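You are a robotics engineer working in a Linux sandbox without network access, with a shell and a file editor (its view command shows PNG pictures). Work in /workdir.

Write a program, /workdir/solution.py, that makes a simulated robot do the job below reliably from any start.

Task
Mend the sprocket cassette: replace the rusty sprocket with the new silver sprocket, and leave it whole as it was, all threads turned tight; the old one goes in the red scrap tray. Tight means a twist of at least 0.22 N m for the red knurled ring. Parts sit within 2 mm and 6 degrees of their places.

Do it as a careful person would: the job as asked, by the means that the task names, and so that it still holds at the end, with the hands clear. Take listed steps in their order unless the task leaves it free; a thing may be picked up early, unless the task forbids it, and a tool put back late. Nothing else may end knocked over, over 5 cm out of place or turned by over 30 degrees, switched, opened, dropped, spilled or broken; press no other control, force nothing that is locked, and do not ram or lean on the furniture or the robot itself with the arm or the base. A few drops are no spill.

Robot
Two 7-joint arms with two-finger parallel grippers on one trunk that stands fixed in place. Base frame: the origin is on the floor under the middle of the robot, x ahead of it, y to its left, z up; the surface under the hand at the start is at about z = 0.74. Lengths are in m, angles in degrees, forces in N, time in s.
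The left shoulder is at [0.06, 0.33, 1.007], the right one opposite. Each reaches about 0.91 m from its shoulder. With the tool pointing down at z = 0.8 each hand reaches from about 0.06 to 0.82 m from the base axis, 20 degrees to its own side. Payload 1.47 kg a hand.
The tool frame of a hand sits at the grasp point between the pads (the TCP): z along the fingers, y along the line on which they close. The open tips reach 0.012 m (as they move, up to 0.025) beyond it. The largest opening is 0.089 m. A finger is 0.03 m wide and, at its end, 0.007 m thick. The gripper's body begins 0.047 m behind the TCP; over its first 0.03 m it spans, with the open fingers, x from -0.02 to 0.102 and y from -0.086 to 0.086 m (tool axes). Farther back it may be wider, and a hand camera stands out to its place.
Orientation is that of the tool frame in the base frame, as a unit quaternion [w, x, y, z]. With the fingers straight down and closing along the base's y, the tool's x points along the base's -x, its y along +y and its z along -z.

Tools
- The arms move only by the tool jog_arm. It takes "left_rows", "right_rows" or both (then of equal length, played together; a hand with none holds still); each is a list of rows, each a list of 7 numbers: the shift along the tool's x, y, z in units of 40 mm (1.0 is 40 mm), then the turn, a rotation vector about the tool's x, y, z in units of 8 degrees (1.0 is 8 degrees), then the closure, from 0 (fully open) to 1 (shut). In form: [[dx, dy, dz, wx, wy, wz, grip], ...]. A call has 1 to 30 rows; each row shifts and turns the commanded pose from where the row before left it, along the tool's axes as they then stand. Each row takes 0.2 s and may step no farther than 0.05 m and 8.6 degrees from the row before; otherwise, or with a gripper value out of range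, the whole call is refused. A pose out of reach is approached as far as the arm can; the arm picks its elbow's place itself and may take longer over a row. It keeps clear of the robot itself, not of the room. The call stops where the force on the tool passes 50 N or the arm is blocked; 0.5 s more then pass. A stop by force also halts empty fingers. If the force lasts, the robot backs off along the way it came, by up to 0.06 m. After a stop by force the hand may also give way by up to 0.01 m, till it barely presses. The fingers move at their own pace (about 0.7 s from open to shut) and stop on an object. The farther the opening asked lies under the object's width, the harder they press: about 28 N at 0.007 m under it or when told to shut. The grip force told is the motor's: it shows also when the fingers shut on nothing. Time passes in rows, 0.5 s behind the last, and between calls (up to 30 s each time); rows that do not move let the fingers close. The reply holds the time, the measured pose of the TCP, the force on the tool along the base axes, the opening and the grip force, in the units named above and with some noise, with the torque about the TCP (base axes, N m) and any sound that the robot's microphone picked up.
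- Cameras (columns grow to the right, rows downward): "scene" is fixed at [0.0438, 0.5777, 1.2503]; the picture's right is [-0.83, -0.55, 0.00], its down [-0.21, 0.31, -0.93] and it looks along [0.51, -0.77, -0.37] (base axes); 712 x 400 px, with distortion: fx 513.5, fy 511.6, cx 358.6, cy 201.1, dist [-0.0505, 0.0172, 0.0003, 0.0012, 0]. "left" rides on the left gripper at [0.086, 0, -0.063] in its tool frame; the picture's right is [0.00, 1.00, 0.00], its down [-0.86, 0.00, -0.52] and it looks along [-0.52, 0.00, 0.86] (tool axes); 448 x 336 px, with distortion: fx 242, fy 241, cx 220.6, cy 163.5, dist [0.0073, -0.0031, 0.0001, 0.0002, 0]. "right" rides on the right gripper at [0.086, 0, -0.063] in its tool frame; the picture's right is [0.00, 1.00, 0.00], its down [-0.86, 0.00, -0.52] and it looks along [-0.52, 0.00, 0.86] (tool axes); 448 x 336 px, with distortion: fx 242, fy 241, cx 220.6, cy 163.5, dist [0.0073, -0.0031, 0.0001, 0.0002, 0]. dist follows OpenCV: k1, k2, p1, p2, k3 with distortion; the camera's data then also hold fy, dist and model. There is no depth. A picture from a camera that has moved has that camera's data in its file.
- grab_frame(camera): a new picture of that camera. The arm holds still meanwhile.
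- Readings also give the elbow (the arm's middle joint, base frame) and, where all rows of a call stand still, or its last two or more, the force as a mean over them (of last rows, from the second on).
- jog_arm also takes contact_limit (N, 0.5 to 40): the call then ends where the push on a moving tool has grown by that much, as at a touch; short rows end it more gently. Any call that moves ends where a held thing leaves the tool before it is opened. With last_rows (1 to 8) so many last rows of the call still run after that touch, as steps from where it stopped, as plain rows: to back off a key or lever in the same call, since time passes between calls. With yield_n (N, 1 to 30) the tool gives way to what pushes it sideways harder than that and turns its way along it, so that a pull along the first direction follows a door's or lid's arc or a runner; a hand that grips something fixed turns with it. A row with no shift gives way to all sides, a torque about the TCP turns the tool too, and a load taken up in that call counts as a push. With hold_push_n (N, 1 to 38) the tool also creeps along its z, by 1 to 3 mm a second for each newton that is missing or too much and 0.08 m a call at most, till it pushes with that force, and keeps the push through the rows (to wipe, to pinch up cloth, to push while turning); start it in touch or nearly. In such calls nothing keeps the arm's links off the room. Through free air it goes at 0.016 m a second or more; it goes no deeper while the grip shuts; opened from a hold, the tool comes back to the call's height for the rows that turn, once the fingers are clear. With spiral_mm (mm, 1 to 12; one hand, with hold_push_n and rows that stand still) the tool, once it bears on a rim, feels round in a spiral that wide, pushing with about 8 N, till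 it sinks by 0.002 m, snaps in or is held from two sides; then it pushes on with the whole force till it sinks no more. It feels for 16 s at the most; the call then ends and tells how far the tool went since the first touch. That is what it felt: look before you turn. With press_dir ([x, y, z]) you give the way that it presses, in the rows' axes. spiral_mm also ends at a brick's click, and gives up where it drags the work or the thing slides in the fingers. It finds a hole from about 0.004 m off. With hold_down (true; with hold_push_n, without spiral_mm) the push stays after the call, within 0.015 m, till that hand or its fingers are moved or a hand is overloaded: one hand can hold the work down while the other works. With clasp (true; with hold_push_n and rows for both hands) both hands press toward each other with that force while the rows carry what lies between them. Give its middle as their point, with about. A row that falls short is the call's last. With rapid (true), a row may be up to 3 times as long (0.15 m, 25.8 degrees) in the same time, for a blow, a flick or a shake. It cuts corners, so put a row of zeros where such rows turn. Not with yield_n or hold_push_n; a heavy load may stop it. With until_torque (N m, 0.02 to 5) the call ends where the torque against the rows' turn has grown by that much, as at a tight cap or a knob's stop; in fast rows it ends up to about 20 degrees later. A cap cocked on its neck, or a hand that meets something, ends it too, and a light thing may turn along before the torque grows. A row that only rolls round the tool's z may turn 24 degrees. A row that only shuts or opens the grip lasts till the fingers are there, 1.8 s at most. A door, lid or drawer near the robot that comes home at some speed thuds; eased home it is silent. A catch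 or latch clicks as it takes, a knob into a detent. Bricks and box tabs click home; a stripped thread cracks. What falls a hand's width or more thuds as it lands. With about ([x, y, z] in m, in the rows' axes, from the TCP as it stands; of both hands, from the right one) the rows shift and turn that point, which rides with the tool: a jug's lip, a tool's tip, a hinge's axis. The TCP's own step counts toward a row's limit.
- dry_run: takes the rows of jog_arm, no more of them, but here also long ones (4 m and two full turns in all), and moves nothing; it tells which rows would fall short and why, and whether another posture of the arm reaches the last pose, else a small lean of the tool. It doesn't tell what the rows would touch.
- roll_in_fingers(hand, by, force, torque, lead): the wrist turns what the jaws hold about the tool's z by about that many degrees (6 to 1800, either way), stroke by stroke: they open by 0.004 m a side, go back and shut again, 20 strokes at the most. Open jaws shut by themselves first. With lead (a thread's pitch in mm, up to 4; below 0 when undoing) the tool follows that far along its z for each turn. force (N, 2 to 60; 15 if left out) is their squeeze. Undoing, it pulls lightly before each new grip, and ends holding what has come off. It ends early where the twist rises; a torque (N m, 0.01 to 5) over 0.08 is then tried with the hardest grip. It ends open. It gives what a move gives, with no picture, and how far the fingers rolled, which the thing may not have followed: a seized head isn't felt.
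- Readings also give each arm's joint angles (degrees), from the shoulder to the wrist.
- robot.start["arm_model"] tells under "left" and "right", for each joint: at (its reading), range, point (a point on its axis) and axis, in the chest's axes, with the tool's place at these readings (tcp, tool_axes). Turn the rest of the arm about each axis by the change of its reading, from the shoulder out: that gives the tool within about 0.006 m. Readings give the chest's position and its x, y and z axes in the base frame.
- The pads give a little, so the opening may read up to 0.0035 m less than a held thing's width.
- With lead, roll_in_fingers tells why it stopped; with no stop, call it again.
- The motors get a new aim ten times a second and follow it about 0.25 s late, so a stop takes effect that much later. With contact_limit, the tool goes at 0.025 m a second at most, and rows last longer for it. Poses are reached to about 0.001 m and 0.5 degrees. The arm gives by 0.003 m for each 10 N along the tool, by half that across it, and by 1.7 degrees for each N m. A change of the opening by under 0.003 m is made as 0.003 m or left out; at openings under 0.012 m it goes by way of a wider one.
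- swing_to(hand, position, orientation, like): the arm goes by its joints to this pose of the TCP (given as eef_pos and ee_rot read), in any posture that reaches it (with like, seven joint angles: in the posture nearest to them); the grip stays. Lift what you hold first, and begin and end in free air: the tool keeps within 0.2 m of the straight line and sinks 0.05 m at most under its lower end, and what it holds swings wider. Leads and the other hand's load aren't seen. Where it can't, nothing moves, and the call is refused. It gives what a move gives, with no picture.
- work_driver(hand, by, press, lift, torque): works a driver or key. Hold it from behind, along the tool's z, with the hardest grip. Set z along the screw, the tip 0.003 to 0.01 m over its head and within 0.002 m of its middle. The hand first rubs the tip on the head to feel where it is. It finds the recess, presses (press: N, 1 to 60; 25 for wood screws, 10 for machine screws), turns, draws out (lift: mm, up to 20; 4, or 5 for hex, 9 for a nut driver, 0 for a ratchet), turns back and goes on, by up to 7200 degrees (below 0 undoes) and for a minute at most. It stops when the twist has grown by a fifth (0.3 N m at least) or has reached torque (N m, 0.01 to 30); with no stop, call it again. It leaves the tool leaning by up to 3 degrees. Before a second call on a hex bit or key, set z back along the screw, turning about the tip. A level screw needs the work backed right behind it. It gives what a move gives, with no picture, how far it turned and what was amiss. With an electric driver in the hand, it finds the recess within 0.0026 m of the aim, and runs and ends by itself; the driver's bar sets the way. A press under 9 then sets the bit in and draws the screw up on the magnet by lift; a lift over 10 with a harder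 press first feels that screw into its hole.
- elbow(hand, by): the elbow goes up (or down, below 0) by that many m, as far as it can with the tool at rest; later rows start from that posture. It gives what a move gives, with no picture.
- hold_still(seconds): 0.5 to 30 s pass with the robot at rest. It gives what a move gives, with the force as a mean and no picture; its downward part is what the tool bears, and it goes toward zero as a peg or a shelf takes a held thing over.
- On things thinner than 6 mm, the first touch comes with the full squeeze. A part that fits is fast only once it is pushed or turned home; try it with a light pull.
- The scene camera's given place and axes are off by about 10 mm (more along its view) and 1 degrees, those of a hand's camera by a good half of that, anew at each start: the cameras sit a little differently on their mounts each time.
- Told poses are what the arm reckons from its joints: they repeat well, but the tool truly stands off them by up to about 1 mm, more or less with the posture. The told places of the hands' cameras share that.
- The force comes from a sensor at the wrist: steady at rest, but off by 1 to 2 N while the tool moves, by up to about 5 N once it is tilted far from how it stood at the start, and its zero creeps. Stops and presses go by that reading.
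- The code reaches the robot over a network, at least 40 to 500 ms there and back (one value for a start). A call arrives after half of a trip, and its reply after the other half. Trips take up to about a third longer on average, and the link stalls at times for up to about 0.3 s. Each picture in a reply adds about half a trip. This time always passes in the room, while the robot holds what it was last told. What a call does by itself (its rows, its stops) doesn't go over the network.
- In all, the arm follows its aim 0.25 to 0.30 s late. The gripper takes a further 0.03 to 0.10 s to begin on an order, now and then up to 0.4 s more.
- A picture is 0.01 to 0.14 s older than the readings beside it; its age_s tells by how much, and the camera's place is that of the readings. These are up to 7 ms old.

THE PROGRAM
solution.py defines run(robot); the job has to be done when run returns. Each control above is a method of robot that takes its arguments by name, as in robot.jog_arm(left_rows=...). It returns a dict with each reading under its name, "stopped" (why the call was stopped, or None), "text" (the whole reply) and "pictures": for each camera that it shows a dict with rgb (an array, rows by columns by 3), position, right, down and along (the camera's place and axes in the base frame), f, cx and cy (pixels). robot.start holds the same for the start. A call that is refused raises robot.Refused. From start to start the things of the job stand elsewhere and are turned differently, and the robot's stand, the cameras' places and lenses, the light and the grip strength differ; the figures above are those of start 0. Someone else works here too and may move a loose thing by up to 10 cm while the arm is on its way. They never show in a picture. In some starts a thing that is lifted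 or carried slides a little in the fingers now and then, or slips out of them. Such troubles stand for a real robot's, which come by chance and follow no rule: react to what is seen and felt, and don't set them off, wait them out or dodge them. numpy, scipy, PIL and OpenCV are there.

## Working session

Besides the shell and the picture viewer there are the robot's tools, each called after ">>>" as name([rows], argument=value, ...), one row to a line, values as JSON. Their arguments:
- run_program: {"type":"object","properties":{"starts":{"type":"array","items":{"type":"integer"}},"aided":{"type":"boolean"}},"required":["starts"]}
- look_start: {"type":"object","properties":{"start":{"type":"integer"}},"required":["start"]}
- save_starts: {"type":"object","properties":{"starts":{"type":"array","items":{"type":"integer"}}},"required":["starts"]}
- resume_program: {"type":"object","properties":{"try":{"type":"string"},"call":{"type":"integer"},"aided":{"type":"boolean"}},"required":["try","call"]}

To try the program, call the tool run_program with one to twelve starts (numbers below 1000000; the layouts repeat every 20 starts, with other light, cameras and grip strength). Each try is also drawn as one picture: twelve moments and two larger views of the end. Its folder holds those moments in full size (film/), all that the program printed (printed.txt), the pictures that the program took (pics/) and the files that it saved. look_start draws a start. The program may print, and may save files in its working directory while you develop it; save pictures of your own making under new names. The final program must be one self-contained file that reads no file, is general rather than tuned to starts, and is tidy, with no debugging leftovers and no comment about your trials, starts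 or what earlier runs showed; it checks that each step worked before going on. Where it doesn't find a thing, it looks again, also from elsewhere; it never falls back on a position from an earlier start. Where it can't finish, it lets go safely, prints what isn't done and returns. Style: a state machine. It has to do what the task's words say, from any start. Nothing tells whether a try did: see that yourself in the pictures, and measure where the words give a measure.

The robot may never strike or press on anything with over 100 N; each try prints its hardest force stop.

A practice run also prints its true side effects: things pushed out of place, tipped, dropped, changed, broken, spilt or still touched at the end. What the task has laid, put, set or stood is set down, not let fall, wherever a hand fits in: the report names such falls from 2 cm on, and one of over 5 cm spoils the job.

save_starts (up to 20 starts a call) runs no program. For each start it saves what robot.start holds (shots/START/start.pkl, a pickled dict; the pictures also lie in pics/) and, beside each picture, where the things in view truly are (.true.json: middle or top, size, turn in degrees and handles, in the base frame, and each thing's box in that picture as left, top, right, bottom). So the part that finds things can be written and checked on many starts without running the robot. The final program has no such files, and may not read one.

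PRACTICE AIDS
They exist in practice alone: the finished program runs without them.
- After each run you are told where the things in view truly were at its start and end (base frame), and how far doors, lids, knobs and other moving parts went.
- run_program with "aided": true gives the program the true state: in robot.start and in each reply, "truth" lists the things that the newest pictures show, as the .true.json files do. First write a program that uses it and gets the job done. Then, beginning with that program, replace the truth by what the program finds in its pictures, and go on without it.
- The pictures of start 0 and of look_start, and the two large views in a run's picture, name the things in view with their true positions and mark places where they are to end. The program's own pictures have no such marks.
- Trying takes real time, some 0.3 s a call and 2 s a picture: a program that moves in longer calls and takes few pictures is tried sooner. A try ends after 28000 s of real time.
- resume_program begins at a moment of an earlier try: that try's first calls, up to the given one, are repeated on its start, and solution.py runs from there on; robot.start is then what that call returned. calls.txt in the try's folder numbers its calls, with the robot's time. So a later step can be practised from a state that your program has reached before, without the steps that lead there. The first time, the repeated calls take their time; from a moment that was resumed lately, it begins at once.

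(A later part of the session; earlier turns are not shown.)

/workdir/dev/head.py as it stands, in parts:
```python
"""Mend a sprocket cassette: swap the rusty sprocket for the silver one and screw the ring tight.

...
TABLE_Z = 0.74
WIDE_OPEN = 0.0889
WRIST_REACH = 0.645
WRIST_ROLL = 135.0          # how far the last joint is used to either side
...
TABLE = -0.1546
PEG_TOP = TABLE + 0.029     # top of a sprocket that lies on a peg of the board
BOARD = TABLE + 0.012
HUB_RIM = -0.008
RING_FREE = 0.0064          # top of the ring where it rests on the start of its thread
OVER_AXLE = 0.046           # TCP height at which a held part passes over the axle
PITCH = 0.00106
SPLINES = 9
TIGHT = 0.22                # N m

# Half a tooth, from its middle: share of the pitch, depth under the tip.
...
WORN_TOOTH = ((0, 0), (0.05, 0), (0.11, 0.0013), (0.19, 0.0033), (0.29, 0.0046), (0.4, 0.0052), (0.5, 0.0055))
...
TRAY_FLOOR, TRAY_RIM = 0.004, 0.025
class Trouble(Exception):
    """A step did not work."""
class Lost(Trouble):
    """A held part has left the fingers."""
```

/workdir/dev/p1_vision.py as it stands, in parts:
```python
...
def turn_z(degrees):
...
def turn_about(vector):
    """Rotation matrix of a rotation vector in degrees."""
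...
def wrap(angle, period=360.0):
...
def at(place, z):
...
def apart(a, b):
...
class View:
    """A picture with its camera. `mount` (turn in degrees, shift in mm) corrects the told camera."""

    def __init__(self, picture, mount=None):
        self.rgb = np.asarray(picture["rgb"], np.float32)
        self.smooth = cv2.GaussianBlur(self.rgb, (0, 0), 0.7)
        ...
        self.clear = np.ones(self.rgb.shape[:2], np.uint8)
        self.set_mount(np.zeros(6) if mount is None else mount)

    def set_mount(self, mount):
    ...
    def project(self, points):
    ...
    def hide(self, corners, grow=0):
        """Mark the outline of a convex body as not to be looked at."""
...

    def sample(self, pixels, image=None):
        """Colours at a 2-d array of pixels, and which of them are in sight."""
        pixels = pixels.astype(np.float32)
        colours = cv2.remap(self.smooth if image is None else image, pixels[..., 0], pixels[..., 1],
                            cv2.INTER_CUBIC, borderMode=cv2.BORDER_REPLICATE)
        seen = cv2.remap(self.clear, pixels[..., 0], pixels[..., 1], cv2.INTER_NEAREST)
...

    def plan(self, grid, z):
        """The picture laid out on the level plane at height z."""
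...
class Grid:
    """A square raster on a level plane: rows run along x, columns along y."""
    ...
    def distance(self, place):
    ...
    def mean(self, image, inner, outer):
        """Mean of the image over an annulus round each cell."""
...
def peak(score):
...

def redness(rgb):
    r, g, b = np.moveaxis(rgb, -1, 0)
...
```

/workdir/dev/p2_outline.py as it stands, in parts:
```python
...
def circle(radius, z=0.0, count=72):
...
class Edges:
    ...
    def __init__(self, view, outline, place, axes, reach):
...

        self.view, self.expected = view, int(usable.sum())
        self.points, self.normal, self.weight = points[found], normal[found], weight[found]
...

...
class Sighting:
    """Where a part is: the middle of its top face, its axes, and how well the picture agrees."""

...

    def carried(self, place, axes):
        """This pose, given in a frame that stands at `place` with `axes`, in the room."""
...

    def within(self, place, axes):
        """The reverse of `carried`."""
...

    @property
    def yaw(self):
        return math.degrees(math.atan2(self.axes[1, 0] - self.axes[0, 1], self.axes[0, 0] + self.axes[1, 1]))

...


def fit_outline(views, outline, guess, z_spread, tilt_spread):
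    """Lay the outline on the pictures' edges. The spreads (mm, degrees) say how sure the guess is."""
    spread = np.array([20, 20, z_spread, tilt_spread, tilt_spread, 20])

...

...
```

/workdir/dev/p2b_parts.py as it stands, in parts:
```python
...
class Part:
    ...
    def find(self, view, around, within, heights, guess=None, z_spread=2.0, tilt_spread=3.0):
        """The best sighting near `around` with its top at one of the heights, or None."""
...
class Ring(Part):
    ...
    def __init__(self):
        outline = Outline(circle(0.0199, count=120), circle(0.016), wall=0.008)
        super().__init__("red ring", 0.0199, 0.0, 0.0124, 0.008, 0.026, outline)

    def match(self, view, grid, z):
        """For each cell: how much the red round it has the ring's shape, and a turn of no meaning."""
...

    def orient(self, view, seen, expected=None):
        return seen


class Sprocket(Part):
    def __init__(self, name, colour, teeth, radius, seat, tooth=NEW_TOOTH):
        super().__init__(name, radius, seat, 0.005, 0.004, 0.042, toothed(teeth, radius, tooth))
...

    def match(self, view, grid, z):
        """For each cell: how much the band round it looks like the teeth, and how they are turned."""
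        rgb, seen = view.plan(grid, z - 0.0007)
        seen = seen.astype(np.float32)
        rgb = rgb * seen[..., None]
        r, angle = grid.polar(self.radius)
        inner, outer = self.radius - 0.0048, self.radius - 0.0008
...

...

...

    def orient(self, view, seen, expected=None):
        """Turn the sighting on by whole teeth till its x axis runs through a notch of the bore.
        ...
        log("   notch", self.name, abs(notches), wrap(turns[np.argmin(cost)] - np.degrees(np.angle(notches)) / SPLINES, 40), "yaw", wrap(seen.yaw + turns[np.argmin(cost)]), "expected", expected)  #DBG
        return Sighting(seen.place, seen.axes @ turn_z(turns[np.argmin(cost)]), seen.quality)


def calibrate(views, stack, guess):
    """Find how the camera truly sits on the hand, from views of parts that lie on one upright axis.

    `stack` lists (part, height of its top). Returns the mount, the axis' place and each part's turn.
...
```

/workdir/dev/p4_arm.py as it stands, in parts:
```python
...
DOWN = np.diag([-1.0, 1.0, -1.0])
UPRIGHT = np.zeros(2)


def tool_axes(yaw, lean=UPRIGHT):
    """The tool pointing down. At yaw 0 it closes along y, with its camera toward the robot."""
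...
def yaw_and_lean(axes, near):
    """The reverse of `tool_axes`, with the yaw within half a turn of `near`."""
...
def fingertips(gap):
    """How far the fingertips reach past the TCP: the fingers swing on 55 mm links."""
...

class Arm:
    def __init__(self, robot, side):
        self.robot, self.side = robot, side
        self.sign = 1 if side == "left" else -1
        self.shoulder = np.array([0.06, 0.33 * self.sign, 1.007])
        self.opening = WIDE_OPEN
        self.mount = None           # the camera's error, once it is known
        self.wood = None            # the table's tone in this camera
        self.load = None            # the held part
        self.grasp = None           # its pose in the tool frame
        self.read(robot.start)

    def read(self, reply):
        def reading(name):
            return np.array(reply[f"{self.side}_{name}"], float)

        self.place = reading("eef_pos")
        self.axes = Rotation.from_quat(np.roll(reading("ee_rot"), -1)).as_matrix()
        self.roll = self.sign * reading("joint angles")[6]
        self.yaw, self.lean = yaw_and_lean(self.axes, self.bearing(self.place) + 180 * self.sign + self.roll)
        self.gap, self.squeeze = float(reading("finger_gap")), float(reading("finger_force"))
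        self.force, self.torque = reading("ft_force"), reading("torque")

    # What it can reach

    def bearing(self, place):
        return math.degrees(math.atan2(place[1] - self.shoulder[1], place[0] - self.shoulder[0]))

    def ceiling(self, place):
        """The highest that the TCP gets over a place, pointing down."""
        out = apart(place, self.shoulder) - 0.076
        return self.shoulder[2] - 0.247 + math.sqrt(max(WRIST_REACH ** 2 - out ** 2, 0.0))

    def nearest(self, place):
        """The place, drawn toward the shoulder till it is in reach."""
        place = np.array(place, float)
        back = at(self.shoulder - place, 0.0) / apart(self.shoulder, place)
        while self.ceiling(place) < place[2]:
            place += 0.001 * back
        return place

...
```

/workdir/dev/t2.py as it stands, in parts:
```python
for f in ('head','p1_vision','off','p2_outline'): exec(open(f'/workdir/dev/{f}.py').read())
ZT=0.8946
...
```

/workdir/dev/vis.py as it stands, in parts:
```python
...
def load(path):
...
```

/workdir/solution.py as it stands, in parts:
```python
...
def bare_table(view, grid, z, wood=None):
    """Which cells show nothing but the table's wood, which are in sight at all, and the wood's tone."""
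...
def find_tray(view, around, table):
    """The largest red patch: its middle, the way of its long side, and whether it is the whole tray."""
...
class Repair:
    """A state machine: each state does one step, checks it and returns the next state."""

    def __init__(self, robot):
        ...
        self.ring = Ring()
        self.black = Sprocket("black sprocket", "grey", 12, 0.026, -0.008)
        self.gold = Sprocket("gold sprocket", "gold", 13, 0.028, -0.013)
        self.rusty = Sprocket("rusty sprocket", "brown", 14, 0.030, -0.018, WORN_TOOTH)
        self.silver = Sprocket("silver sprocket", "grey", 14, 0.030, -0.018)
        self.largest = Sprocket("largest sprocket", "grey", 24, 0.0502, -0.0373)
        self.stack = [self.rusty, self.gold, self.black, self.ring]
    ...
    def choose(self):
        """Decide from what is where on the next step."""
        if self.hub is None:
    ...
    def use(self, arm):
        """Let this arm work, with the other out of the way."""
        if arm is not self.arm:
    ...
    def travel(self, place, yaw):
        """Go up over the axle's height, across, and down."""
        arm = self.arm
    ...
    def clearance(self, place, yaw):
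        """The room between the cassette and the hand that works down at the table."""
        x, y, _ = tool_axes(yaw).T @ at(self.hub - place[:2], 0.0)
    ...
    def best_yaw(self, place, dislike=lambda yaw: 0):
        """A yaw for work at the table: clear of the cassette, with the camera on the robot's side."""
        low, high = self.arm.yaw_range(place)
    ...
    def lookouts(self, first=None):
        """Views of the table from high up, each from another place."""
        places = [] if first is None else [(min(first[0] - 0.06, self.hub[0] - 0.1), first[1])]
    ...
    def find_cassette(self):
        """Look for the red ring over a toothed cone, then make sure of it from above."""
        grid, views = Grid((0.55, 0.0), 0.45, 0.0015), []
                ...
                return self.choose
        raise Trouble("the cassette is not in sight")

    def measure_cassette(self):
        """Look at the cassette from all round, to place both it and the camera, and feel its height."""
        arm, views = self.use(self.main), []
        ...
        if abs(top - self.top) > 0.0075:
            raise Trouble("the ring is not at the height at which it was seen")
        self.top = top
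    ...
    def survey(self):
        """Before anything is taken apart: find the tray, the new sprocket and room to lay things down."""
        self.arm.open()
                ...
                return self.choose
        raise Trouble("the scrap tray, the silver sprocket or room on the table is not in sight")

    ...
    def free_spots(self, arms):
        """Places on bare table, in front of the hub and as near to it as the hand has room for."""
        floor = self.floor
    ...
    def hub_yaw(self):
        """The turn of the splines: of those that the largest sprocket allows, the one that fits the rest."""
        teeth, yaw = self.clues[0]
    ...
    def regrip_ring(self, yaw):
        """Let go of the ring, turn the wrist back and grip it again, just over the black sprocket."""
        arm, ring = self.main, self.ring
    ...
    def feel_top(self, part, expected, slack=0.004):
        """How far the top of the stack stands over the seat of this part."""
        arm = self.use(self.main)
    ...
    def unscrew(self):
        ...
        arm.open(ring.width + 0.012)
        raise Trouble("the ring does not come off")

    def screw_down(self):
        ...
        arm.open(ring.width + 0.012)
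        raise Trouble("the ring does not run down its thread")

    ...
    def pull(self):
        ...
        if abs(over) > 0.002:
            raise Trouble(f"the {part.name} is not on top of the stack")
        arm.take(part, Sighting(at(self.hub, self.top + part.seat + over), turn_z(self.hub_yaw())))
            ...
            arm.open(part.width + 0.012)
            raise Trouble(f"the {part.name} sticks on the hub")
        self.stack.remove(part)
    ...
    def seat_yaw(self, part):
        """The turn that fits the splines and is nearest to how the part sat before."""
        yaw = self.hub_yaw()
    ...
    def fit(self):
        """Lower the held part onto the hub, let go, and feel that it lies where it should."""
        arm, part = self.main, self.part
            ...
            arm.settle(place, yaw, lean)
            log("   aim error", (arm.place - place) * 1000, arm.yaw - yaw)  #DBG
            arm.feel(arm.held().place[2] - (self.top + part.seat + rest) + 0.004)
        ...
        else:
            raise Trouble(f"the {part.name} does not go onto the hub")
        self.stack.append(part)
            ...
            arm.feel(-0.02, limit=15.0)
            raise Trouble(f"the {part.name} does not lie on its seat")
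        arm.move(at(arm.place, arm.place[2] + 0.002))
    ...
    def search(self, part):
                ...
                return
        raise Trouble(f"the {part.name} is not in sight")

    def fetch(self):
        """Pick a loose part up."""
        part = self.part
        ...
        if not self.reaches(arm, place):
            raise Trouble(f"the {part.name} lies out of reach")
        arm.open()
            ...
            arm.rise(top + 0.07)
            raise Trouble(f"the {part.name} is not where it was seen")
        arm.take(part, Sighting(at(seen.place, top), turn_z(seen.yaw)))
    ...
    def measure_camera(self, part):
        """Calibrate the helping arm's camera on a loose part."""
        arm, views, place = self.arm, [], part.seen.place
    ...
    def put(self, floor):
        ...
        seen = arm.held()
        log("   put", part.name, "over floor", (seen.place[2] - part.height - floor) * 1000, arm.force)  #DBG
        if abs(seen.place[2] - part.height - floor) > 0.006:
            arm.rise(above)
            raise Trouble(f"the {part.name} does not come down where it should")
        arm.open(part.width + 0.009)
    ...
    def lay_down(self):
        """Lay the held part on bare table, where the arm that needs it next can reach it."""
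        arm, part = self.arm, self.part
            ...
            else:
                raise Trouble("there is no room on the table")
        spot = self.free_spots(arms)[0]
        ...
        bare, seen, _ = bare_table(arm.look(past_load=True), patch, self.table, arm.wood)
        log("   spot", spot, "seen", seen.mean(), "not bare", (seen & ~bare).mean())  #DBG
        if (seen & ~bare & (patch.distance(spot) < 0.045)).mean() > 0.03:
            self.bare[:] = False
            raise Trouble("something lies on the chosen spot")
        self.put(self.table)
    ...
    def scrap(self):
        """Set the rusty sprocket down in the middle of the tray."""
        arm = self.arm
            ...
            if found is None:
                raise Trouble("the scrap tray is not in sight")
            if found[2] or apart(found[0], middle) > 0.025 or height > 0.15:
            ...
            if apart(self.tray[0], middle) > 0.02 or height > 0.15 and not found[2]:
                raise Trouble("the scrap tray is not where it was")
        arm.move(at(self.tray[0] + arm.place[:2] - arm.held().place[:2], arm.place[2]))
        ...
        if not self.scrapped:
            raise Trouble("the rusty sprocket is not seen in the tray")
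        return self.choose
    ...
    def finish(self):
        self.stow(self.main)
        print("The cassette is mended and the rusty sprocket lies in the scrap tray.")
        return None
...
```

View /tmp/a.png

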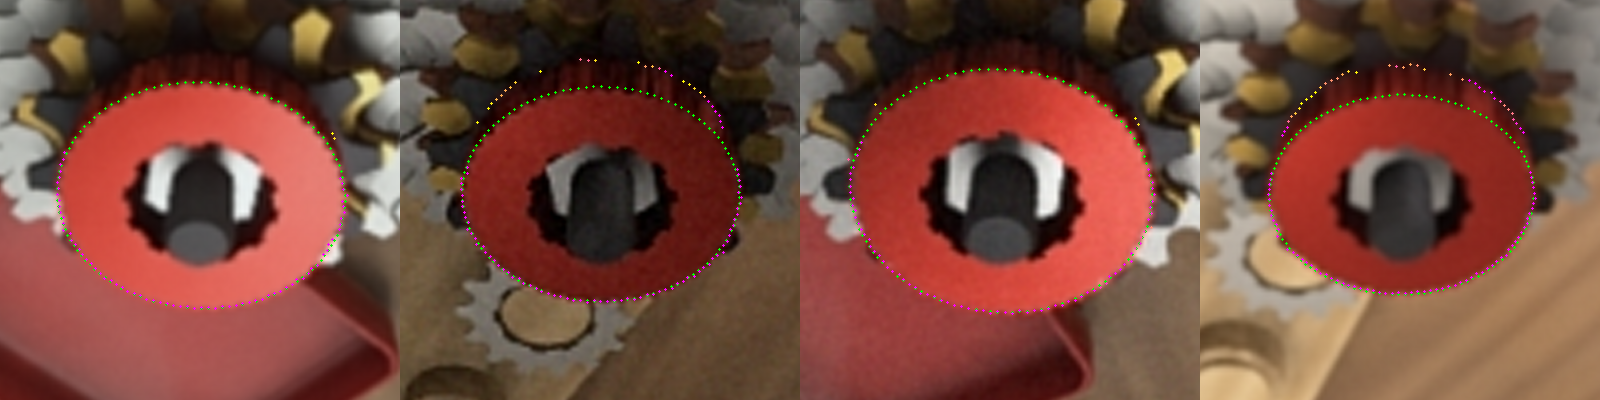

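```bash
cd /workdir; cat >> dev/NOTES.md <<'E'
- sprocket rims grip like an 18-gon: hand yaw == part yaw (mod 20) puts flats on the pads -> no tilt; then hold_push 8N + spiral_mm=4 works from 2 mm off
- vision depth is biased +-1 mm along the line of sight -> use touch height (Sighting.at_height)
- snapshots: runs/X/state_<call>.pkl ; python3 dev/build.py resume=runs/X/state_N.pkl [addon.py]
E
python3 - <<'E'
import re
def sub(path, old, new, count=1):
    s=open(path).read(); assert old in s, (path, old[:60]); open(path,'w').write(s.replace(old,new,count))
sub('dev/p2b_parts.py','wall=0.008','wall=0.0075')
sub('dev/p2b_parts.py','''        rgb, seen = view.plan(grid, z - 0.0007)
        seen = seen.astype(np.float32)
        rgb = rgb * seen[..., None]
''','''        rgb, seen = view.plan(grid, z - 0.0007)
        seen = seen.astype(np.float32)
        rgb = tones(rgb, 7.0 if self.colour == "brown" else 1.5) * seen[..., None]
''')
sub('dev/p1_vision.py','''def redness(rgb):''','''def tones(rgb, gain):
    """Brightness and two hues. With a high `gain` on the hues, shadows count for little."""
    r, g, b = np.moveaxis(np.log(np.maximum(rgb, 0) + 15), -1, 0)
    return np.stack([63 * (r + g + b - 14), 78 * gain * (r - b), 45 * gain * (r - 2 * g + b)], -1)


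def redness(rgb):''')
sub('dev/p2_outline.py','''    @property
    def yaw(self):''','''    def at_height(self, z, eye):
        """The same, shifted along the line of sight from `eye`: that is where a picture tells least."""
        sight = self.place - eye
        return Sighting(eye + sight * (z - eye[2]) / sight[2], self.axes, self.quality)

    @property
    def yaw(self):''')
sub('dev/head.py','SPLINES = 9\n','SPLINES = 9\nFLATS = 18                  # a sprocket\'s rim holds best at so many turns of the hand\n')
s=open('dev/p4_arm.py').read()
head=s[:s.index('class Arm:')]
open('dev/p4_arm.py','w').write(head+'''class Arm:
    def __init__(self, robot, side):
        self.robot, self.side = robot, side
        self.sign = 1 if side == "left" else -1
        self.shoulder = np.array([0.06, 0.33 * self.sign, 1.007])
        self.opening = WIDE_OPEN
        self.mount = np.zeros(6)    # the camera's error
        self.calibrated = False
        self.wood = None            # the table's tone in this camera
        self.load = None            # the held part
        self.grasp = None           # its pose in the tool frame
        self.read(robot.start)
        self.aim, self.aim_axes = self.place, self.axes     # the commanded pose

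    def read(self, reply):
        def reading(name):
            return np.array(reply[f"{self.side}_{name}"], float)

        self.place = reading("eef_pos")
        self.axes = Rotation.from_quat(np.roll(reading("ee_rot"), -1)).as_matrix()
        self.roll = self.sign * reading("joint angles")[6]
        self.yaw = yaw_and_lean(self.axes, self.bearing(self.place) + 180 * self.sign + self.roll)[0]
        self.gap, self.squeeze = float(reading("finger_gap")), float(reading("finger_force"))
        self.torque = reading("torque")
        self.force = reading("ft_force")  #DBG

    # What it can reach

    def bearing(self, place):
        return math.degrees(math.atan2(place[1] - self.shoulder[1], place[0] - self.shoulder[0]))

    def ceiling(self, place):
        """The highest that the TCP gets over a place, pointing down."""
        out = apart(place, self.shoulder) - 0.076
        return self.shoulder[2] - 0.247 + math.sqrt(max(WRIST_REACH ** 2 - out ** 2, 0.0))

    def nearest(self, place):
        """The place, drawn toward the shoulder till it is in reach."""
        place = np.array(place, float)
        back = at(self.shoulder - place, 0.0) / apart(self.shoulder, place)
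        while self.ceiling(place) < place[2]:
            place += 0.001 * back
        return place

    def yaw_range(self, place):
        middle = self.yaw - self.roll + self.bearing(place) - self.bearing(self.place)
        return middle - WRIST_ROLL, middle + WRIST_ROLL

    # Moves

    def jog(self, steps, **limits):
        """Play steps of shift (m) and turn (degrees) in the tool's axes. Tells whether it was stopped."""
        closure = min(1.0, max(0.0, 1 - self.opening / WIDE_OPEN))
        for first in range(0, len(steps), 30):
            batch = np.array(steps[first:first + 30], float)
            rows = [[*row, closure] for row in (batch / [0.04, 0.04, 0.04, 8, 8, 8]).tolist()]
            reply = self.robot.jog_arm(**{f"{self.side}_rows": rows}, **limits)
            self.read(reply)
            for step in batch:
                self.aim, self.aim_axes = self.aim + self.aim_axes @ step[:3], self.aim_axes @ turn_about(step[3:])
            log_call(self, reply, len(rows), limits)  #DBG
            astray = np.linalg.norm(self.aim - self.place) > 0.002 or np.abs(self.aim_axes - self.axes).max() > 0.03
            if reply["stopped"] or astray:
                self.aim, self.aim_axes = self.place, self.axes
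            if self.load and not self.holds(self.load):
                raise Lost(f"the {self.load.name} slipped out of the fingers")
            if reply["stopped"]:
                return True
        return False

    def steps(self, place, yaw=None, lean=UPRIGHT, stride=0.04):
        """Steps along a straight line, which dips where it would leave the arm's reach."""
        from_yaw, from_lean = yaw_and_lean(self.aim_axes, self.yaw)
        turn, tip = 0.0 if yaw is None else yaw - from_yaw, lean - from_lean
        count = max(1, math.ceil((abs(turn) + np.linalg.norm(tip)) / 8.2))
        while True:
            shares = np.linspace(0, 1, count + 1)
            points = self.aim + shares[:, None] * (place - self.aim)
            points[1:, 2] = [min(point[2], self.ceiling(point) + 0.002) for point in points[1:]]
            if np.linalg.norm(np.diff(points, axis=0), axis=1).max() <= stride or count > 150:
                break
            count += 1
        axes = [tool_axes(from_yaw + s * turn, from_lean + s * tip) for s in shares]
        return [np.r_[a.T @ (q - p), Rotation.from_matrix(a.T @ b).as_rotvec(degrees=True)]
                for p, q, a, b in zip(points, points[1:], axes, axes[1:])]

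    def move(self, place, yaw=None, lean=UPRIGHT, stride=0.04):
        stopped = self.jog(self.steps(place, yaw, lean, stride) + [STILL])
        if stopped or apart(self.place, place) > 0.006 or yaw is not None and abs(self.yaw - yaw) > 5:
            raise Trouble(f"the {self.side} arm did not get where it was sent")

    def rise(self, z):
        if min(z, self.ceiling(self.place)) > self.place[2] + 0.0015:
            self.move(at(self.aim, z))

    def feel(self, distance, limit=4.0):
        """Go along the fingers till something is met. Tells whether something was."""
        count = math.ceil(abs(distance) / 0.002)
        return self.jog([[0, 0, distance / count, 0, 0, 0]] * count, contact_limit=limit)

    def press(self, **search):
        """Push lightly along the fingers, then give way to whatever pushes them sideways."""
        if not self.jog([STILL], hold_push_n=8, **search):
            self.feel(0.002, limit=1.0)

    def twist(self, angle, lift=0.0, stride=23.0, **limits):
        count = max(1, math.ceil(abs(angle) / stride))
        return self.jog([[0, 0, -lift / count, 0, 0, -angle / count]] * count, **limits)

    def mean_twist(self, readings):
        """The torque about the upright, which chatters, as a mean."""
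        total = 0.0
        for _ in range(readings):
            self.read(self.robot.hold_still(seconds=0.5))
            total += self.torque[2]
        return total / readings

    # The fingers

    def open(self, gap=WIDE_OPEN):
        self.load = None
        if gap != self.opening:
            self.opening = gap
            self.jog([STILL])

    def holds(self, part):
        return abs(self.gap - part.width) < 0.004 and self.squeeze > 8

    def grip(self, part, seen):
        self.open(part.width - 0.012)
        if not self.holds(part):
            self.open(part.width + 0.012)
            raise Trouble(f"the fingers did not get hold of the {part.name}")
        self.load, self.grasp = part, seen.within(self.place, self.axes)

    def held(self):
        """Where the held part is."""
        return self.grasp.carried(self.place, self.axes)

    def touch(self, part, place, yaw=None, slack=0.004):
        """Feel the height of a part's top, expected at `place`, with the fingertips."""
        start = place + [0, 0, slack + fingertips(part.touch_gap) + 0.002]
        self.rise(start[2])
        self.open(part.touch_gap)
        self.move(start, yaw, stride=0.02)
        self.feel(2 * slack + 0.005)
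        top = self.place[2] - fingertips(self.gap)
        log("   touch", part.name, "found-expected", (top - place[2]) * 1000)  #DBG
        self.rise(self.place[2] + 0.002)
        return top

    def take(self, part, seen):
        """From just over a part, put the fingers round it and grip it."""
        self.open(part.width + 0.012)
        place = seen.place + [0, 0, fingertips(part.width) - part.bite]
        self.jog(self.steps(place, stride=0.002), contact_limit=5.0)
        if self.place[2] > place[2] + 0.0015:
            raise Trouble(f"the fingers do not get round the {part.name}")
        self.grip(part, seen)

    # The camera

    def look(self, past_load=False):
        reply = self.robot.grab_frame(camera=self.side)
        log_truth(reply)  #DBG
        return self.view(reply["pictures"][self.side], past_load)

    def view(self, picture, past_load=False):
        view = View(picture, self.mount)
        tip = fingertips(self.gap) + 0.0005
        for side in (-1, 1):
            finger = [(x, side * (self.gap / 2 + y), z) for x in (-0.016, 0.016)
                      for y, z in ((-0.0004, tip), (0.009, tip), (-0.0004, -0.03), (0.04, -0.03))]
            view.hide(np.array(finger) @ self.axes.T + self.place, 1 if self.calibrated else 4)
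        if past_load and self.load:
            body = np.vstack([circle(self.load.radius + 0.006, z) for z in (0.002, -self.load.height - 0.004)])
            view.hide(body + self.held().place)
        return view

    def inspect_load(self):
        """Measure how the held part sits in the fingers. Tells whether it could be seen."""
        part, expected, view = self.load, self.held(), self.look()
        seen = part.find(view, expected.place, 0.012, [expected.place[2]], expected, 1.5, 6.0)
        if seen is None:
            log("   in hand", part.name, "NOT SEEN")  #DBG
            return False
        log("   raw z", (seen.place[2] - expected.place[2]) * 1000)  #DBG
        doubt = np.clip(0.8 * (seen.place[2] - expected.place[2]), -0.0008, 0.0008)
        seen = part.orient(view, seen, expected.yaw).at_height(seen.place[2] - doubt, view.eye)
        self.grasp = seen.within(self.place, self.axes)
        log("   in hand", part.name, "offset", self.grasp.place * 1000, "moved", (seen.place - expected.place) * 1000, wrap(seen.yaw - expected.yaw), "tilt", seen.axes[:2, 2] * 57.3, "q", seen.quality, "at", seen.place)  #DBG
        return True
''')
sub('dev/p4_arm.py','UPRIGHT = np.zeros(2)\n','UPRIGHT = np.zeros(2)\nSTILL = np.zeros(6)\n')
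sub('dev/p1_vision.py','def __init__(self, picture, mount=None):','def __init__(self, picture, mount):')
sub('dev/p1_vision.py','self.set_mount(np.zeros(6) if mount is None else mount)','self.set_mount(mount)')
sub('dev/p1_vision.py','''    def sample(self, pixels, image=None):''','''    def sample(self, pixels):''')
sub('dev/p1_vision.py','''cv2.remap(self.smooth if image is None else image, pixels[..., 0], pixels[..., 1],
                            cv2.INTER_CUBIC, borderMode=cv2.BORDER_REPLICATE)''','''cv2.remap(self.smooth, pixels[..., 0], pixels[..., 1], cv2.INTER_CUBIC,
                            borderMode=cv2.BORDER_REPLICATE)''')
sub('dev/p2b_parts.py','''    def orient(self, view, seen, expected=None):
        return seen
''','''    def orient(self, view, seen, expected=None):
        return seen

    def grip_yaw(self, own_yaw, near):
        return near
''')
sub('dev/p2b_parts.py','''        return Sighting(seen.place, seen.axes @ turn_z(turns[np.argmin(cost)]), seen.quality)
''','''        return Sighting(seen.place, seen.axes @ turn_z(turns[np.argmin(cost)]), seen.quality)

    def grip_yaw(self, own_yaw, near):
        """The hand's yaw close to `near` at which the pads lie flat on the rim, so that it cannot tip."""
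        return near + wrap(own_yaw - near, 360 / FLATS)
''')
sub('dev/p2b_parts.py','"gold sprocket"' if False else 'class Sprocket(Part):','class Sprocket(Part):')
E
cat > dev/p5_job.py <<'E'

# ---------------------------------------------------------------- the job

class Repair:
    """A state machine: each state does one step, checks it and returns the next state."""

    def __init__(self, robot):
        self.robot = robot
        self.arms = [Arm(robot, "left"), Arm(robot, "right")]
        self.main = self.arm = None     # the arm that works at the hub; the arm now at work
        self.ring = Ring()
        self.black = Sprocket("black sprocket", "grey", 12, 0.0261, -0.008)
        self.gold = Sprocket("gold sprocket", "gold", 13, 0.0282, -0.013)
        self.rusty = Sprocket("rusty sprocket", "brown", 14, 0.0300, -0.018, WORN_TOOTH)
        self.silver = Sprocket("silver sprocket", "grey", 14, 0.0302, -0.018)
        self.largest = Sprocket("largest sprocket", "grey", 24, 0.0502, -0.0373)
        self.stack = [self.rusty, self.gold, self.black, self.ring]
        self.goal = [self.silver, self.gold, self.black, self.ring]
        self.part = None                # the part that the present step is about
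        self.fallen = None              # a part that has slipped out of the fingers
        self.hub, self.top = None, TABLE_Z - TABLE
        self.clues = []                 # (teeth, turn) of the sprockets as they sat on the hub
        self.tray = None                # its middle and the way of its long side
        self.floor, self.bare = None, None
        self.scrapped = self.threaded = self.tight = False
        self.visits = Counter()

    def run(self):
        state = self.choose
        while state:
            log_state(self, state)  #DBG
            try:
                state = state()
            except Lost as trouble:
                print(trouble)
                state = self.note_loss
            except (Trouble, self.robot.Refused) as trouble:
                print(trouble)
                state = self.choose
            if state not in (None, self.choose, self.give_up):
                self.visits[state.__name__, self.part] += 1
                if self.visits[state.__name__, self.part] > 8:
                    state = self.give_up

    def attempt(self, state):
        """How often this state has been entered before, for the present part."""
        return self.visits[state.__name__, self.part] - 1

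    def choose(self):
        """Decide from what is where on the next step."""
        if self.hub is None:
            return self.find_cassette
        if not self.main.calibrated:
            return self.measure_cassette
        if self.tray is None:
            return self.survey
        wanted = self.goal[len(self.stack)] if self.scrapped and len(self.stack) < len(self.goal) else None
        if self.arm.load:
            self.part = self.arm.load
            if self.part is self.rusty and self.reaches(self.arm, self.tray[0]):
                return self.scrap
            return self.fit if self.part is wanted and self.arm is self.main else self.lay_down
        if self.fallen:
            self.part = self.fallen
            return self.fetch
        if self.rusty in self.stack:
            self.part = self.stack[-1]
            return self.unscrew if self.part is self.ring else self.pull
        if wanted or not self.scrapped:
            self.part = wanted or self.rusty
            return self.fetch
        self.part = self.ring
        return self.screw_down if not self.threaded else self.tighten if not self.tight else self.finish

    # ------------------------------------------------------------ getting about

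    @property
    def table(self):
        return self.top + TABLE

    @property
    def high(self):
        return self.top + OVER_AXLE

    def reaches(self, arm, place):
        return arm.ceiling(place) > self.table + 0.13

    def other(self, arm):
        return self.arms[arm is self.arms[0]]

    def use(self, arm):
        """Let this arm work, with the other out of the way."""
        if arm is not self.arm:
            self.stow(self.other(arm))
            self.arm = arm
        return arm

    def stow(self, arm):
        arm.rise(self.high)
        arm.move(np.array([0.30, 0.40 * arm.sign, 1.12]), 40 * arm.sign)

    def travel(self, place, yaw):
        """Go up over the axle's height, across, and down."""
        arm = self.arm
        if apart(arm.place, place) > 0.02 or abs(arm.yaw - yaw) > 12:
            arm.rise(self.high)
            arm.move(at(place, max(place[2], self.high)), yaw, stride=0.03)
        if abs(arm.place[2] - place[2]) > 0.003 or apart(arm.place, place) > 0.003 or abs(arm.yaw - yaw) > 2:
            arm.move(place, yaw, stride=0.03)

    def in_range(self, place, yaw):
        return float(np.clip(yaw, *self.arm.yaw_range(place)))

    def clearance(self, place, yaw):
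        """The room between the cassette and the hand that works down at the table."""
        x, y, _ = tool_axes(yaw).T @ at(self.hub - place[:2], 0.0)
        wrist = math.hypot(x, y) - 0.05
        fingers = math.hypot(max(abs(x) - 0.025, 0), max(abs(y) - 0.088, 0))
        camera = math.hypot(max(-x, x - 0.125, 0), max(abs(y) - 0.035, 0))
        return min(wrist, fingers, camera) - self.largest.radius

    def best_yaw(self, place, dislike=lambda yaw: 0):
        """A yaw for work at the table: clear of the cassette, with the camera on the robot's side."""
        low, high = self.arm.yaw_range(place)

        def cost(yaw):
            return (1000 * max(0, 0.035 - self.clearance(place, yaw)) + 0.03 * abs(wrap(yaw))
                    + max(0, abs(wrap(yaw)) - 95) + 0.01 * abs(yaw - self.arm.yaw) + dislike(yaw))

        return min(np.arange(low - 10, high + 10, 2.0), key=cost)

    def lookouts(self, first=None):
        """Views of the table from high up, each from another place."""
        places = [] if first is None else [(min(first[0] - 0.06, self.hub[0] - 0.1), first[1])]
        places += [(self.hub[0] - back, self.hub[1] + aside) for back in (0.15, 0.27) for aside in (0, 0.17, -0.17)]
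        for x, y in places:
            place = self.arm.nearest((max(x, 0.28), y, self.table + 0.28))
            self.travel(place, self.in_range(place, 0.0))
            yield self.arm.look(past_load=True)

    # ------------------------------------------------------------ finding things

    def first_views(self):
        """What the hands' cameras show at the start; after a failure, new pictures from elsewhere."""
        attempt = self.attempt(self.find_cassette)
        for arm in self.arms:
            if attempt:
                place = (0.25 + 0.08 * (attempt % 3), (0.05 + 0.1 * (attempt % 2)) * arm.sign, self.table + 0.34)
                self.use(arm).move(np.array(place), 20 * arm.sign)
                yield arm.look()
            else:
                yield arm.view(self.robot.start["pictures"][arm.side])

    def find_cassette(self):
        """Look for the red ring over a toothed cone, then make sure of it from above."""
        grid, score = Grid((0.55, 0.0), 0.45, 0.0015), 0
        for view in self.first_views():
            red = cv2.dilate(np.maximum(self.ring.match(view, grid, self.top)[0], 0), np.ones((7, 7)))
            teeth = self.largest.match(view, grid, self.top + self.largest.seat)[0]
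            score = score + cv2.dilate(red * (teeth + 0.1), np.ones((11, 11)))
        for _ in range(3):
            guess = grid.place(peak(score))
            score[grid.distance(guess) < 0.05] = 0
            arm = self.use(min(self.arms, key=lambda a: apart(a.shoulder, guess)))
            place = arm.nearest(at(guess - [0.03, 0], self.table + 0.31))
            arm.move(place, self.in_range(place, 0.0))
            view = arm.look()
            ring = self.ring.find(view, guess, 0.04, [self.top], z_spread=8.0)
            if ring and self.largest.find(view, ring.place, 0.015, [ring.place[2] + self.largest.seat], z_spread=8.0):
                log("   guess", guess, "ring", ring.place, ring.quality)  #DBG
                self.hub, self.main = ring.place[:2], arm
                return self.choose
        raise Trouble("the cassette is not in sight")

    def measure_cassette(self):
        """Look at the cassette from all round, to place both it and the camera, and feel its height."""
        arm, views = self.use(self.main), []
        arm.open()
        low, high = arm.yaw_range(self.hub)
        yaws = np.linspace(low, high, 4)[::arm.sign]
        for back, z, yaw in [(0.05, 0.09, yaws[0])] + [(0, 0.04, yaw) for yaw in yaws] + [(0.05, 0.065, yaws[3])]:
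            if abs(yaw - arm.yaw) > 45:
                arm.twist(yaw - arm.yaw)
            arm.move(arm.nearest(at(self.hub - [back, 0], self.top + z)), yaw)
            views.append(arm.look())

        def stack():
            return [(part, self.top + part.seat) for part in (self.ring, self.largest)]

        _, self.hub, _ = calibrate(views, stack(), self.hub)
        self.travel(at(self.hub, self.high), yaws[3])
        top = arm.touch(self.ring, at(self.hub, self.top), slack=0.008)
        arm.rise(self.high)
        if abs(top - self.top) > 0.0075:
            raise Trouble("the ring is not at the height at which it was seen")
        self.top = top
        arm.mount, self.hub, turns = calibrate(views, stack(), self.hub)
        arm.calibrated = True
        self.clues.append((self.largest.teeth, turns[1]))
        log("   hub", self.hub * 1000, "top", self.top * 1000, "phase", turns[1])  #DBG
        return self.choose

    def survey(self):
        """Before anything is taken apart: find the tray, the new sprocket and room to lay things down."""
        self.arm.open()
        tray = None
        for view in self.lookouts():
            self.map_table(view)
            found = find_tray(view, self.hub, self.table)
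            if found and (found[2] or not tray):
                tray = found[:2]
            self.silver.seen = self.silver.seen or self.find_loose(self.silver, view, self.hub, 0.4)
            if tray and self.silver.seen and len(self.free_spots([self.main])) >= 3:
                self.tray = tray
                log("   tray", tray, "silver", self.silver.seen.place)  #DBG
                return self.choose
        raise Trouble("the scrap tray, the silver sprocket or room on the table is not in sight")

    def find_loose(self, part, view, around, within):
        heights = [self.table + part.height, self.top + BOARD + part.height, self.top + PEG_TOP]
        if part.seen:
            heights = [part.seen.place[2]] + [z for z in heights if abs(z - part.seen.place[2]) > 0.005]
        elif part is self.silver:
            heights.reverse()
        for z in heights:
            seen = part.find(view, around, within, [z])
            if seen and seen.quality > 0.5:
                return seen
        return None

    def map_table(self, view):
        if self.bare is None:
            self.floor = Grid(self.hub - [0.1, 0], 0.4, 0.004)
            self.bare = np.zeros(self.floor.x.shape, bool)
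        bare, _, self.arm.wood = bare_table(view, self.floor, self.table, self.arm.wood)
        self.bare |= bare

    def free_spots(self, arms):
        """Places on bare table, in front of the hub and as near to it as the hand has room for."""
        floor = self.floor
        room = cv2.distanceTransform(self.bare.astype(np.uint8), cv2.DIST_L2, 5) * floor.cell
        usable = (room > 0.05) & (floor.distance(self.hub) > 0.15) & (floor.x > 0.27) & (floor.x < self.hub[0])
        for arm in arms:
            usable &= floor.distance(arm.shoulder) < 0.67
        for part in self.goal + [self.rusty]:
            if part.seen:
                usable &= floor.distance(part.seen.place) > 0.09
        cost, spots = floor.distance(self.hub) + 4 * np.maximum(0.07 - room, 0), []
        while usable.any() and len(spots) < 3:
            spots.append(floor.place(peak(np.where(usable, -cost, -np.inf))))
            usable &= floor.distance(spots[-1]) > 0.09
        return spots

    def hub_yaw(self):
        """The turn of the splines: of those that the largest sprocket allows, the one that fits the rest."""
        teeth, yaw = self.clues[0]
        return max(yaw + np.arange(teeth) * 360 / teeth,
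                   key=lambda turn: sum(math.cos(math.radians(n * (turn - seen))) for n, seen in self.clues))

    def feel_top(self, part, expected=0.0, slack=0.004):
        """How far the top of the stack stands over the seat of this part."""
        arm = self.use(self.main)
        if arm.load:
            arm.open(part.width + 0.012)
        if apart(arm.place, self.hub) > 0.006:
            self.travel(at(self.hub, self.high), self.in_range(self.hub, arm.yaw))
        return arm.touch(part, at(self.hub, self.top + part.seat + expected), slack=slack) - self.top - part.seat

    # ------------------------------------------------------------ the ring

    def regrip_ring(self, yaw):
        """Let go of the ring, turn the wrist back and grip it again, just over the black sprocket."""
        arm, ring = self.main, self.ring
        arm.open(ring.width + 0.011)
        if abs(yaw - arm.yaw) > 20:
            arm.twist(yaw - arm.yaw)
        arm.move(at(self.hub, self.top - 0.005 + fingertips(ring.width)), yaw, stride=0.004)
        arm.grip(ring, Sighting(at(self.hub, self.top + RING_FREE), np.eye(3)))

    def unscrew(self):
        """Undo the ring stroke by stroke till it follows a light pull."""
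        arm, ring = self.main, self.ring
        risen = self.feel_top(ring, RING_FREE / 2, slack=0.006)
        for stroke in range(12):
            self.regrip_ring(arm.yaw_range(self.hub)[0])
            if stroke == 0:
                arm.twist(45, stride=5)
            angle = arm.yaw_range(self.hub)[1] - arm.yaw
            arm.twist(angle, PITCH * angle / 360)
            risen += PITCH * 2 * WRIST_ROLL / 360
            if risen > RING_FREE - 0.001:
                arm.grasp = Sighting(at(self.hub, self.top + RING_FREE), np.eye(3)).within(arm.place, arm.axes)
                if not arm.feel(-0.012, limit=6.0):
                    self.stack.remove(ring)
                    arm.rise(self.high + 0.005)
                    arm.inspect_load()
                    return self.choose
        arm.open(ring.width + 0.012)
        raise Trouble("the ring does not come off")

    def screw_down(self):
        """Turn the ring on till it meets the sprockets. If it jams or does not catch, take it off again."""
        arm, ring = self.main, self.ring
        over, jams = self.feel_top(ring, RING_FREE / 2, slack=0.006), 0
        for stroke in range(14):
            self.regrip_ring(arm.yaw_range(self.hub)[1])
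            angle = arm.yaw_range(self.hub)[0] - arm.yaw
            stopped = arm.twist(angle, PITCH * angle / 360, until_torque=0.15)
            if stopped or stroke == 2:
                over = self.feel_top(ring, over / 2, slack=over / 2 + 0.003)
                self.threaded = stopped and over < 0.0008
                if self.threaded:
                    return self.choose
                jams += stopped
                if jams > 1 or not stopped and over > RING_FREE - 0.0007:
                    break
        print("the ring does not run down its thread")
        return self.unscrew

    def tighten(self):
        """Turn the ring on in small steps till the wrist feels, twice over, well more than the twist asked for."""
        arm, ring = self.main, self.ring
        self.feel_top(ring)
        zero = arm.mean_twist(3)
        self.regrip_ring(sum(arm.yaw_range(self.hub)) / 2 + 60)
        for _ in range(48):
            arm.twist(-2.5)
            if all(arm.mean_twist(readings) - zero > 1.25 * TIGHT for readings in (2, 6)):
                self.tight = True
                break
            log("   twist", arm.yaw, arm.torque[2] - zero)  #DBG
        if self.feel_top(ring) > 0.0008:
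            self.threaded = self.tight = False
        if not self.tight:
            raise Trouble("the ring is not tight yet")
        return self.choose

    # ------------------------------------------------------------ parts off the hub and onto it

    def pull(self):
        """Draw the top sprocket off the hub."""
        arm, part = self.use(self.main), self.part
        yaw = part.grip_yaw(self.hub_yaw(), self.in_range(self.hub, 0.0) + 25 * arm.sign)
        self.travel(at(self.hub, self.high), yaw)
        over = self.feel_top(part)
        if not -0.002 < over < 0.004:
            raise Trouble(f"the {part.name} is not on top of the stack")
        self.lift_off(part, over)
        if arm.inspect_load() and part.home_yaw is None:
            part.home_yaw = arm.held().yaw
            self.clues += [(part.teeth, part.home_yaw), (SPLINES, part.home_yaw)]
            log("   hub yaw", self.hub_yaw())  #DBG
        return self.choose

    def lift_off(self, part, over):
        arm = self.main
        arm.take(part, Sighting(at(self.hub, self.top + part.seat + over), turn_z(self.seat_yaw(part))))
        if arm.feel(part.seat - HUB_RIM - 0.008, limit=15.0):
            arm.open(part.width + 0.012)
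            raise Trouble(f"the {part.name} sticks on the hub")
        self.stack.remove(part)
        arm.rise(self.high)

    def seat_yaw(self, part):
        """The turn that fits the splines and is nearest to how the part sat before."""
        yaw = self.hub_yaw()
        return yaw if part.home_yaw is None else part.home_yaw + wrap(yaw - part.home_yaw, 360 / SPLINES)

    def fitting_yaw(self, nudge=0.0):
        """The hand's yaw at which the held part fits the splines, if the wrist allows just as it sat before."""
        arm, part = self.main, self.main.load
        if part is self.ring:
            return self.in_range(self.hub, arm.yaw)
        low, high = arm.yaw_range(self.hub)
        same = arm.yaw + wrap(self.seat_yaw(part) + nudge - arm.held().yaw)
        skips = sorted(range(-12, 13), key=lambda k: (k % SPLINES != 0, abs(k)))
        return next(yaw for yaw in same + np.array(skips) * 360 / SPLINES if low - 25 <= yaw <= high + 25)

    def fit(self):
        """Lower the held part onto the hub, let go, and feel that it lies where it should."""
        arm, part = self.main, self.part
        rest = RING_FREE if part is self.ring else 0.0

        def short():
            return arm.held().place[2] - (self.top + part.seat + rest)

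        for nudge in (0.0, 0.0, 2.9, -2.9):
            self.travel(at(self.hub, self.high + 0.003), self.fitting_yaw())
            if not arm.inspect_load() or arm.held().tilt > 5:
                print(f"the {part.name} sits askew in the fingers")
                return self.lay_down
            yaw = self.fitting_yaw(nudge)
            clear = part.seat + rest if part is self.ring else HUB_RIM + part.height
            place = at(self.hub, self.top + clear + 0.004) - tool_axes(yaw) @ arm.grasp.place
            arm.move(at(place, arm.aim[2]), yaw)
            arm.move(place, yaw, stride=0.01)
            log("   aim error", (arm.place - place) * 1000, arm.yaw - yaw)  #DBG
            arm.feel(short() + 0.004, limit=3.0)
            log("   lowered", part.name, nudge, "short", short() * 1000)  #DBG
            if short() > 0.001:
                arm.press()
                log("   pressed", short() * 1000)  #DBG
            if short() > 0.0018:
                arm.press(spiral_mm=4)
                log("   spiralled", short() * 1000, (arm.place - place) * 1000)  #DBG
            if short() < 0.003:
                break
            arm.feel(-0.008, limit=15.0)
        else:
            print(f"the {part.name} does not go onto the hub")
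            return self.lay_down
        self.stack.append(part)
        over = self.feel_top(part, rest)
        if abs(over - rest) > 0.0012:
            self.lift_off(part, over)
            raise Trouble(f"the {part.name} does not lie on its seat")
        return self.choose

    # ------------------------------------------------------------ at the table

    def note_loss(self):
        """Open the empty hand. A part that had left the hub has to be looked for."""
        arm = self.arm
        part = arm.load
        arm.open()
        if part not in self.stack:
            self.fallen, part.oriented = part, False
            part.seen = None
        arm.look()  #DBG
        self.robot.grab_frame(camera="scene")  #DBG
        return self.choose

    def search(self, part):
        """Look for a part that is not where it was: on the hub, if it fell, and all over the table."""
        last = self.arm.place if part.seen is None else part.seen.place
        part.seen, part.oriented = None, False
        if part is self.fallen and self.arm is self.main:
            self.travel(at(self.hub, self.high + 0.01), self.in_range(self.hub, 0.0))
            heights = self.top + np.array([part.seat, HUB_RIM + part.height, RING_FREE + 0.008])
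            part.seen = part.find(self.arm.look(), self.hub, 0.025, heights, z_spread=6.0, tilt_spread=10.0)
            log("   on hub", part.seen and (part.seen.place, part.seen.tilt, part.seen.quality))  #DBG
        views = self.lookouts(last)
        while part.seen is None:
            view = next(views, None)
            if view is None:
                raise Trouble(f"the {part.name} is not in sight")
            part.seen = self.find_loose(part, view, self.hub, 0.45)

    def arm_for(self, part):
        """The arm to pick a part up with: the one that can take it to its goal, if that reaches it."""
        arm = self.main if part is not self.rusty or self.reaches(self.main, self.tray[0]) else self.other(self.main)
        for arm in (arm, self.other(arm)):
            if self.reaches(arm, part.seen.place):
                return self.use(arm)
        raise Trouble(f"the {part.name} lies out of reach")

    def fetch(self):
        """Pick a loose part up."""
        part = self.part
        self.arm.open()
        if part.seen is None:
            self.search(part)
        arm = self.arm_for(part)
        arm.open()
        if not arm.calibrated:
            self.measure_camera(part)
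        place = part.seen.place

        def dislike(yaw):
            """The wrist should be able to give a sprocket the turn that it had in the cassette."""
            if arm is not self.main or part in (self.ring, self.rusty) or not part.oriented:
                return 0
            low, high = arm.yaw_range(self.hub)
            yaw += wrap(self.seat_yaw(part) - part.seen.yaw)
            return 8 * all(not low - 10 < yaw + whole < high + 10 for whole in (-360, 0, 360))

        yaw = self.best_yaw(place, dislike)
        self.travel(place + [0, 0, 0.07], yaw)
        view = arm.look()
        seen = self.find_loose(part, view, place, 0.015)
        if seen is None:
            self.search(part)
            return self.choose
        part.seen = seen = part.orient(view, seen, part.seen.yaw if part.oriented else None)
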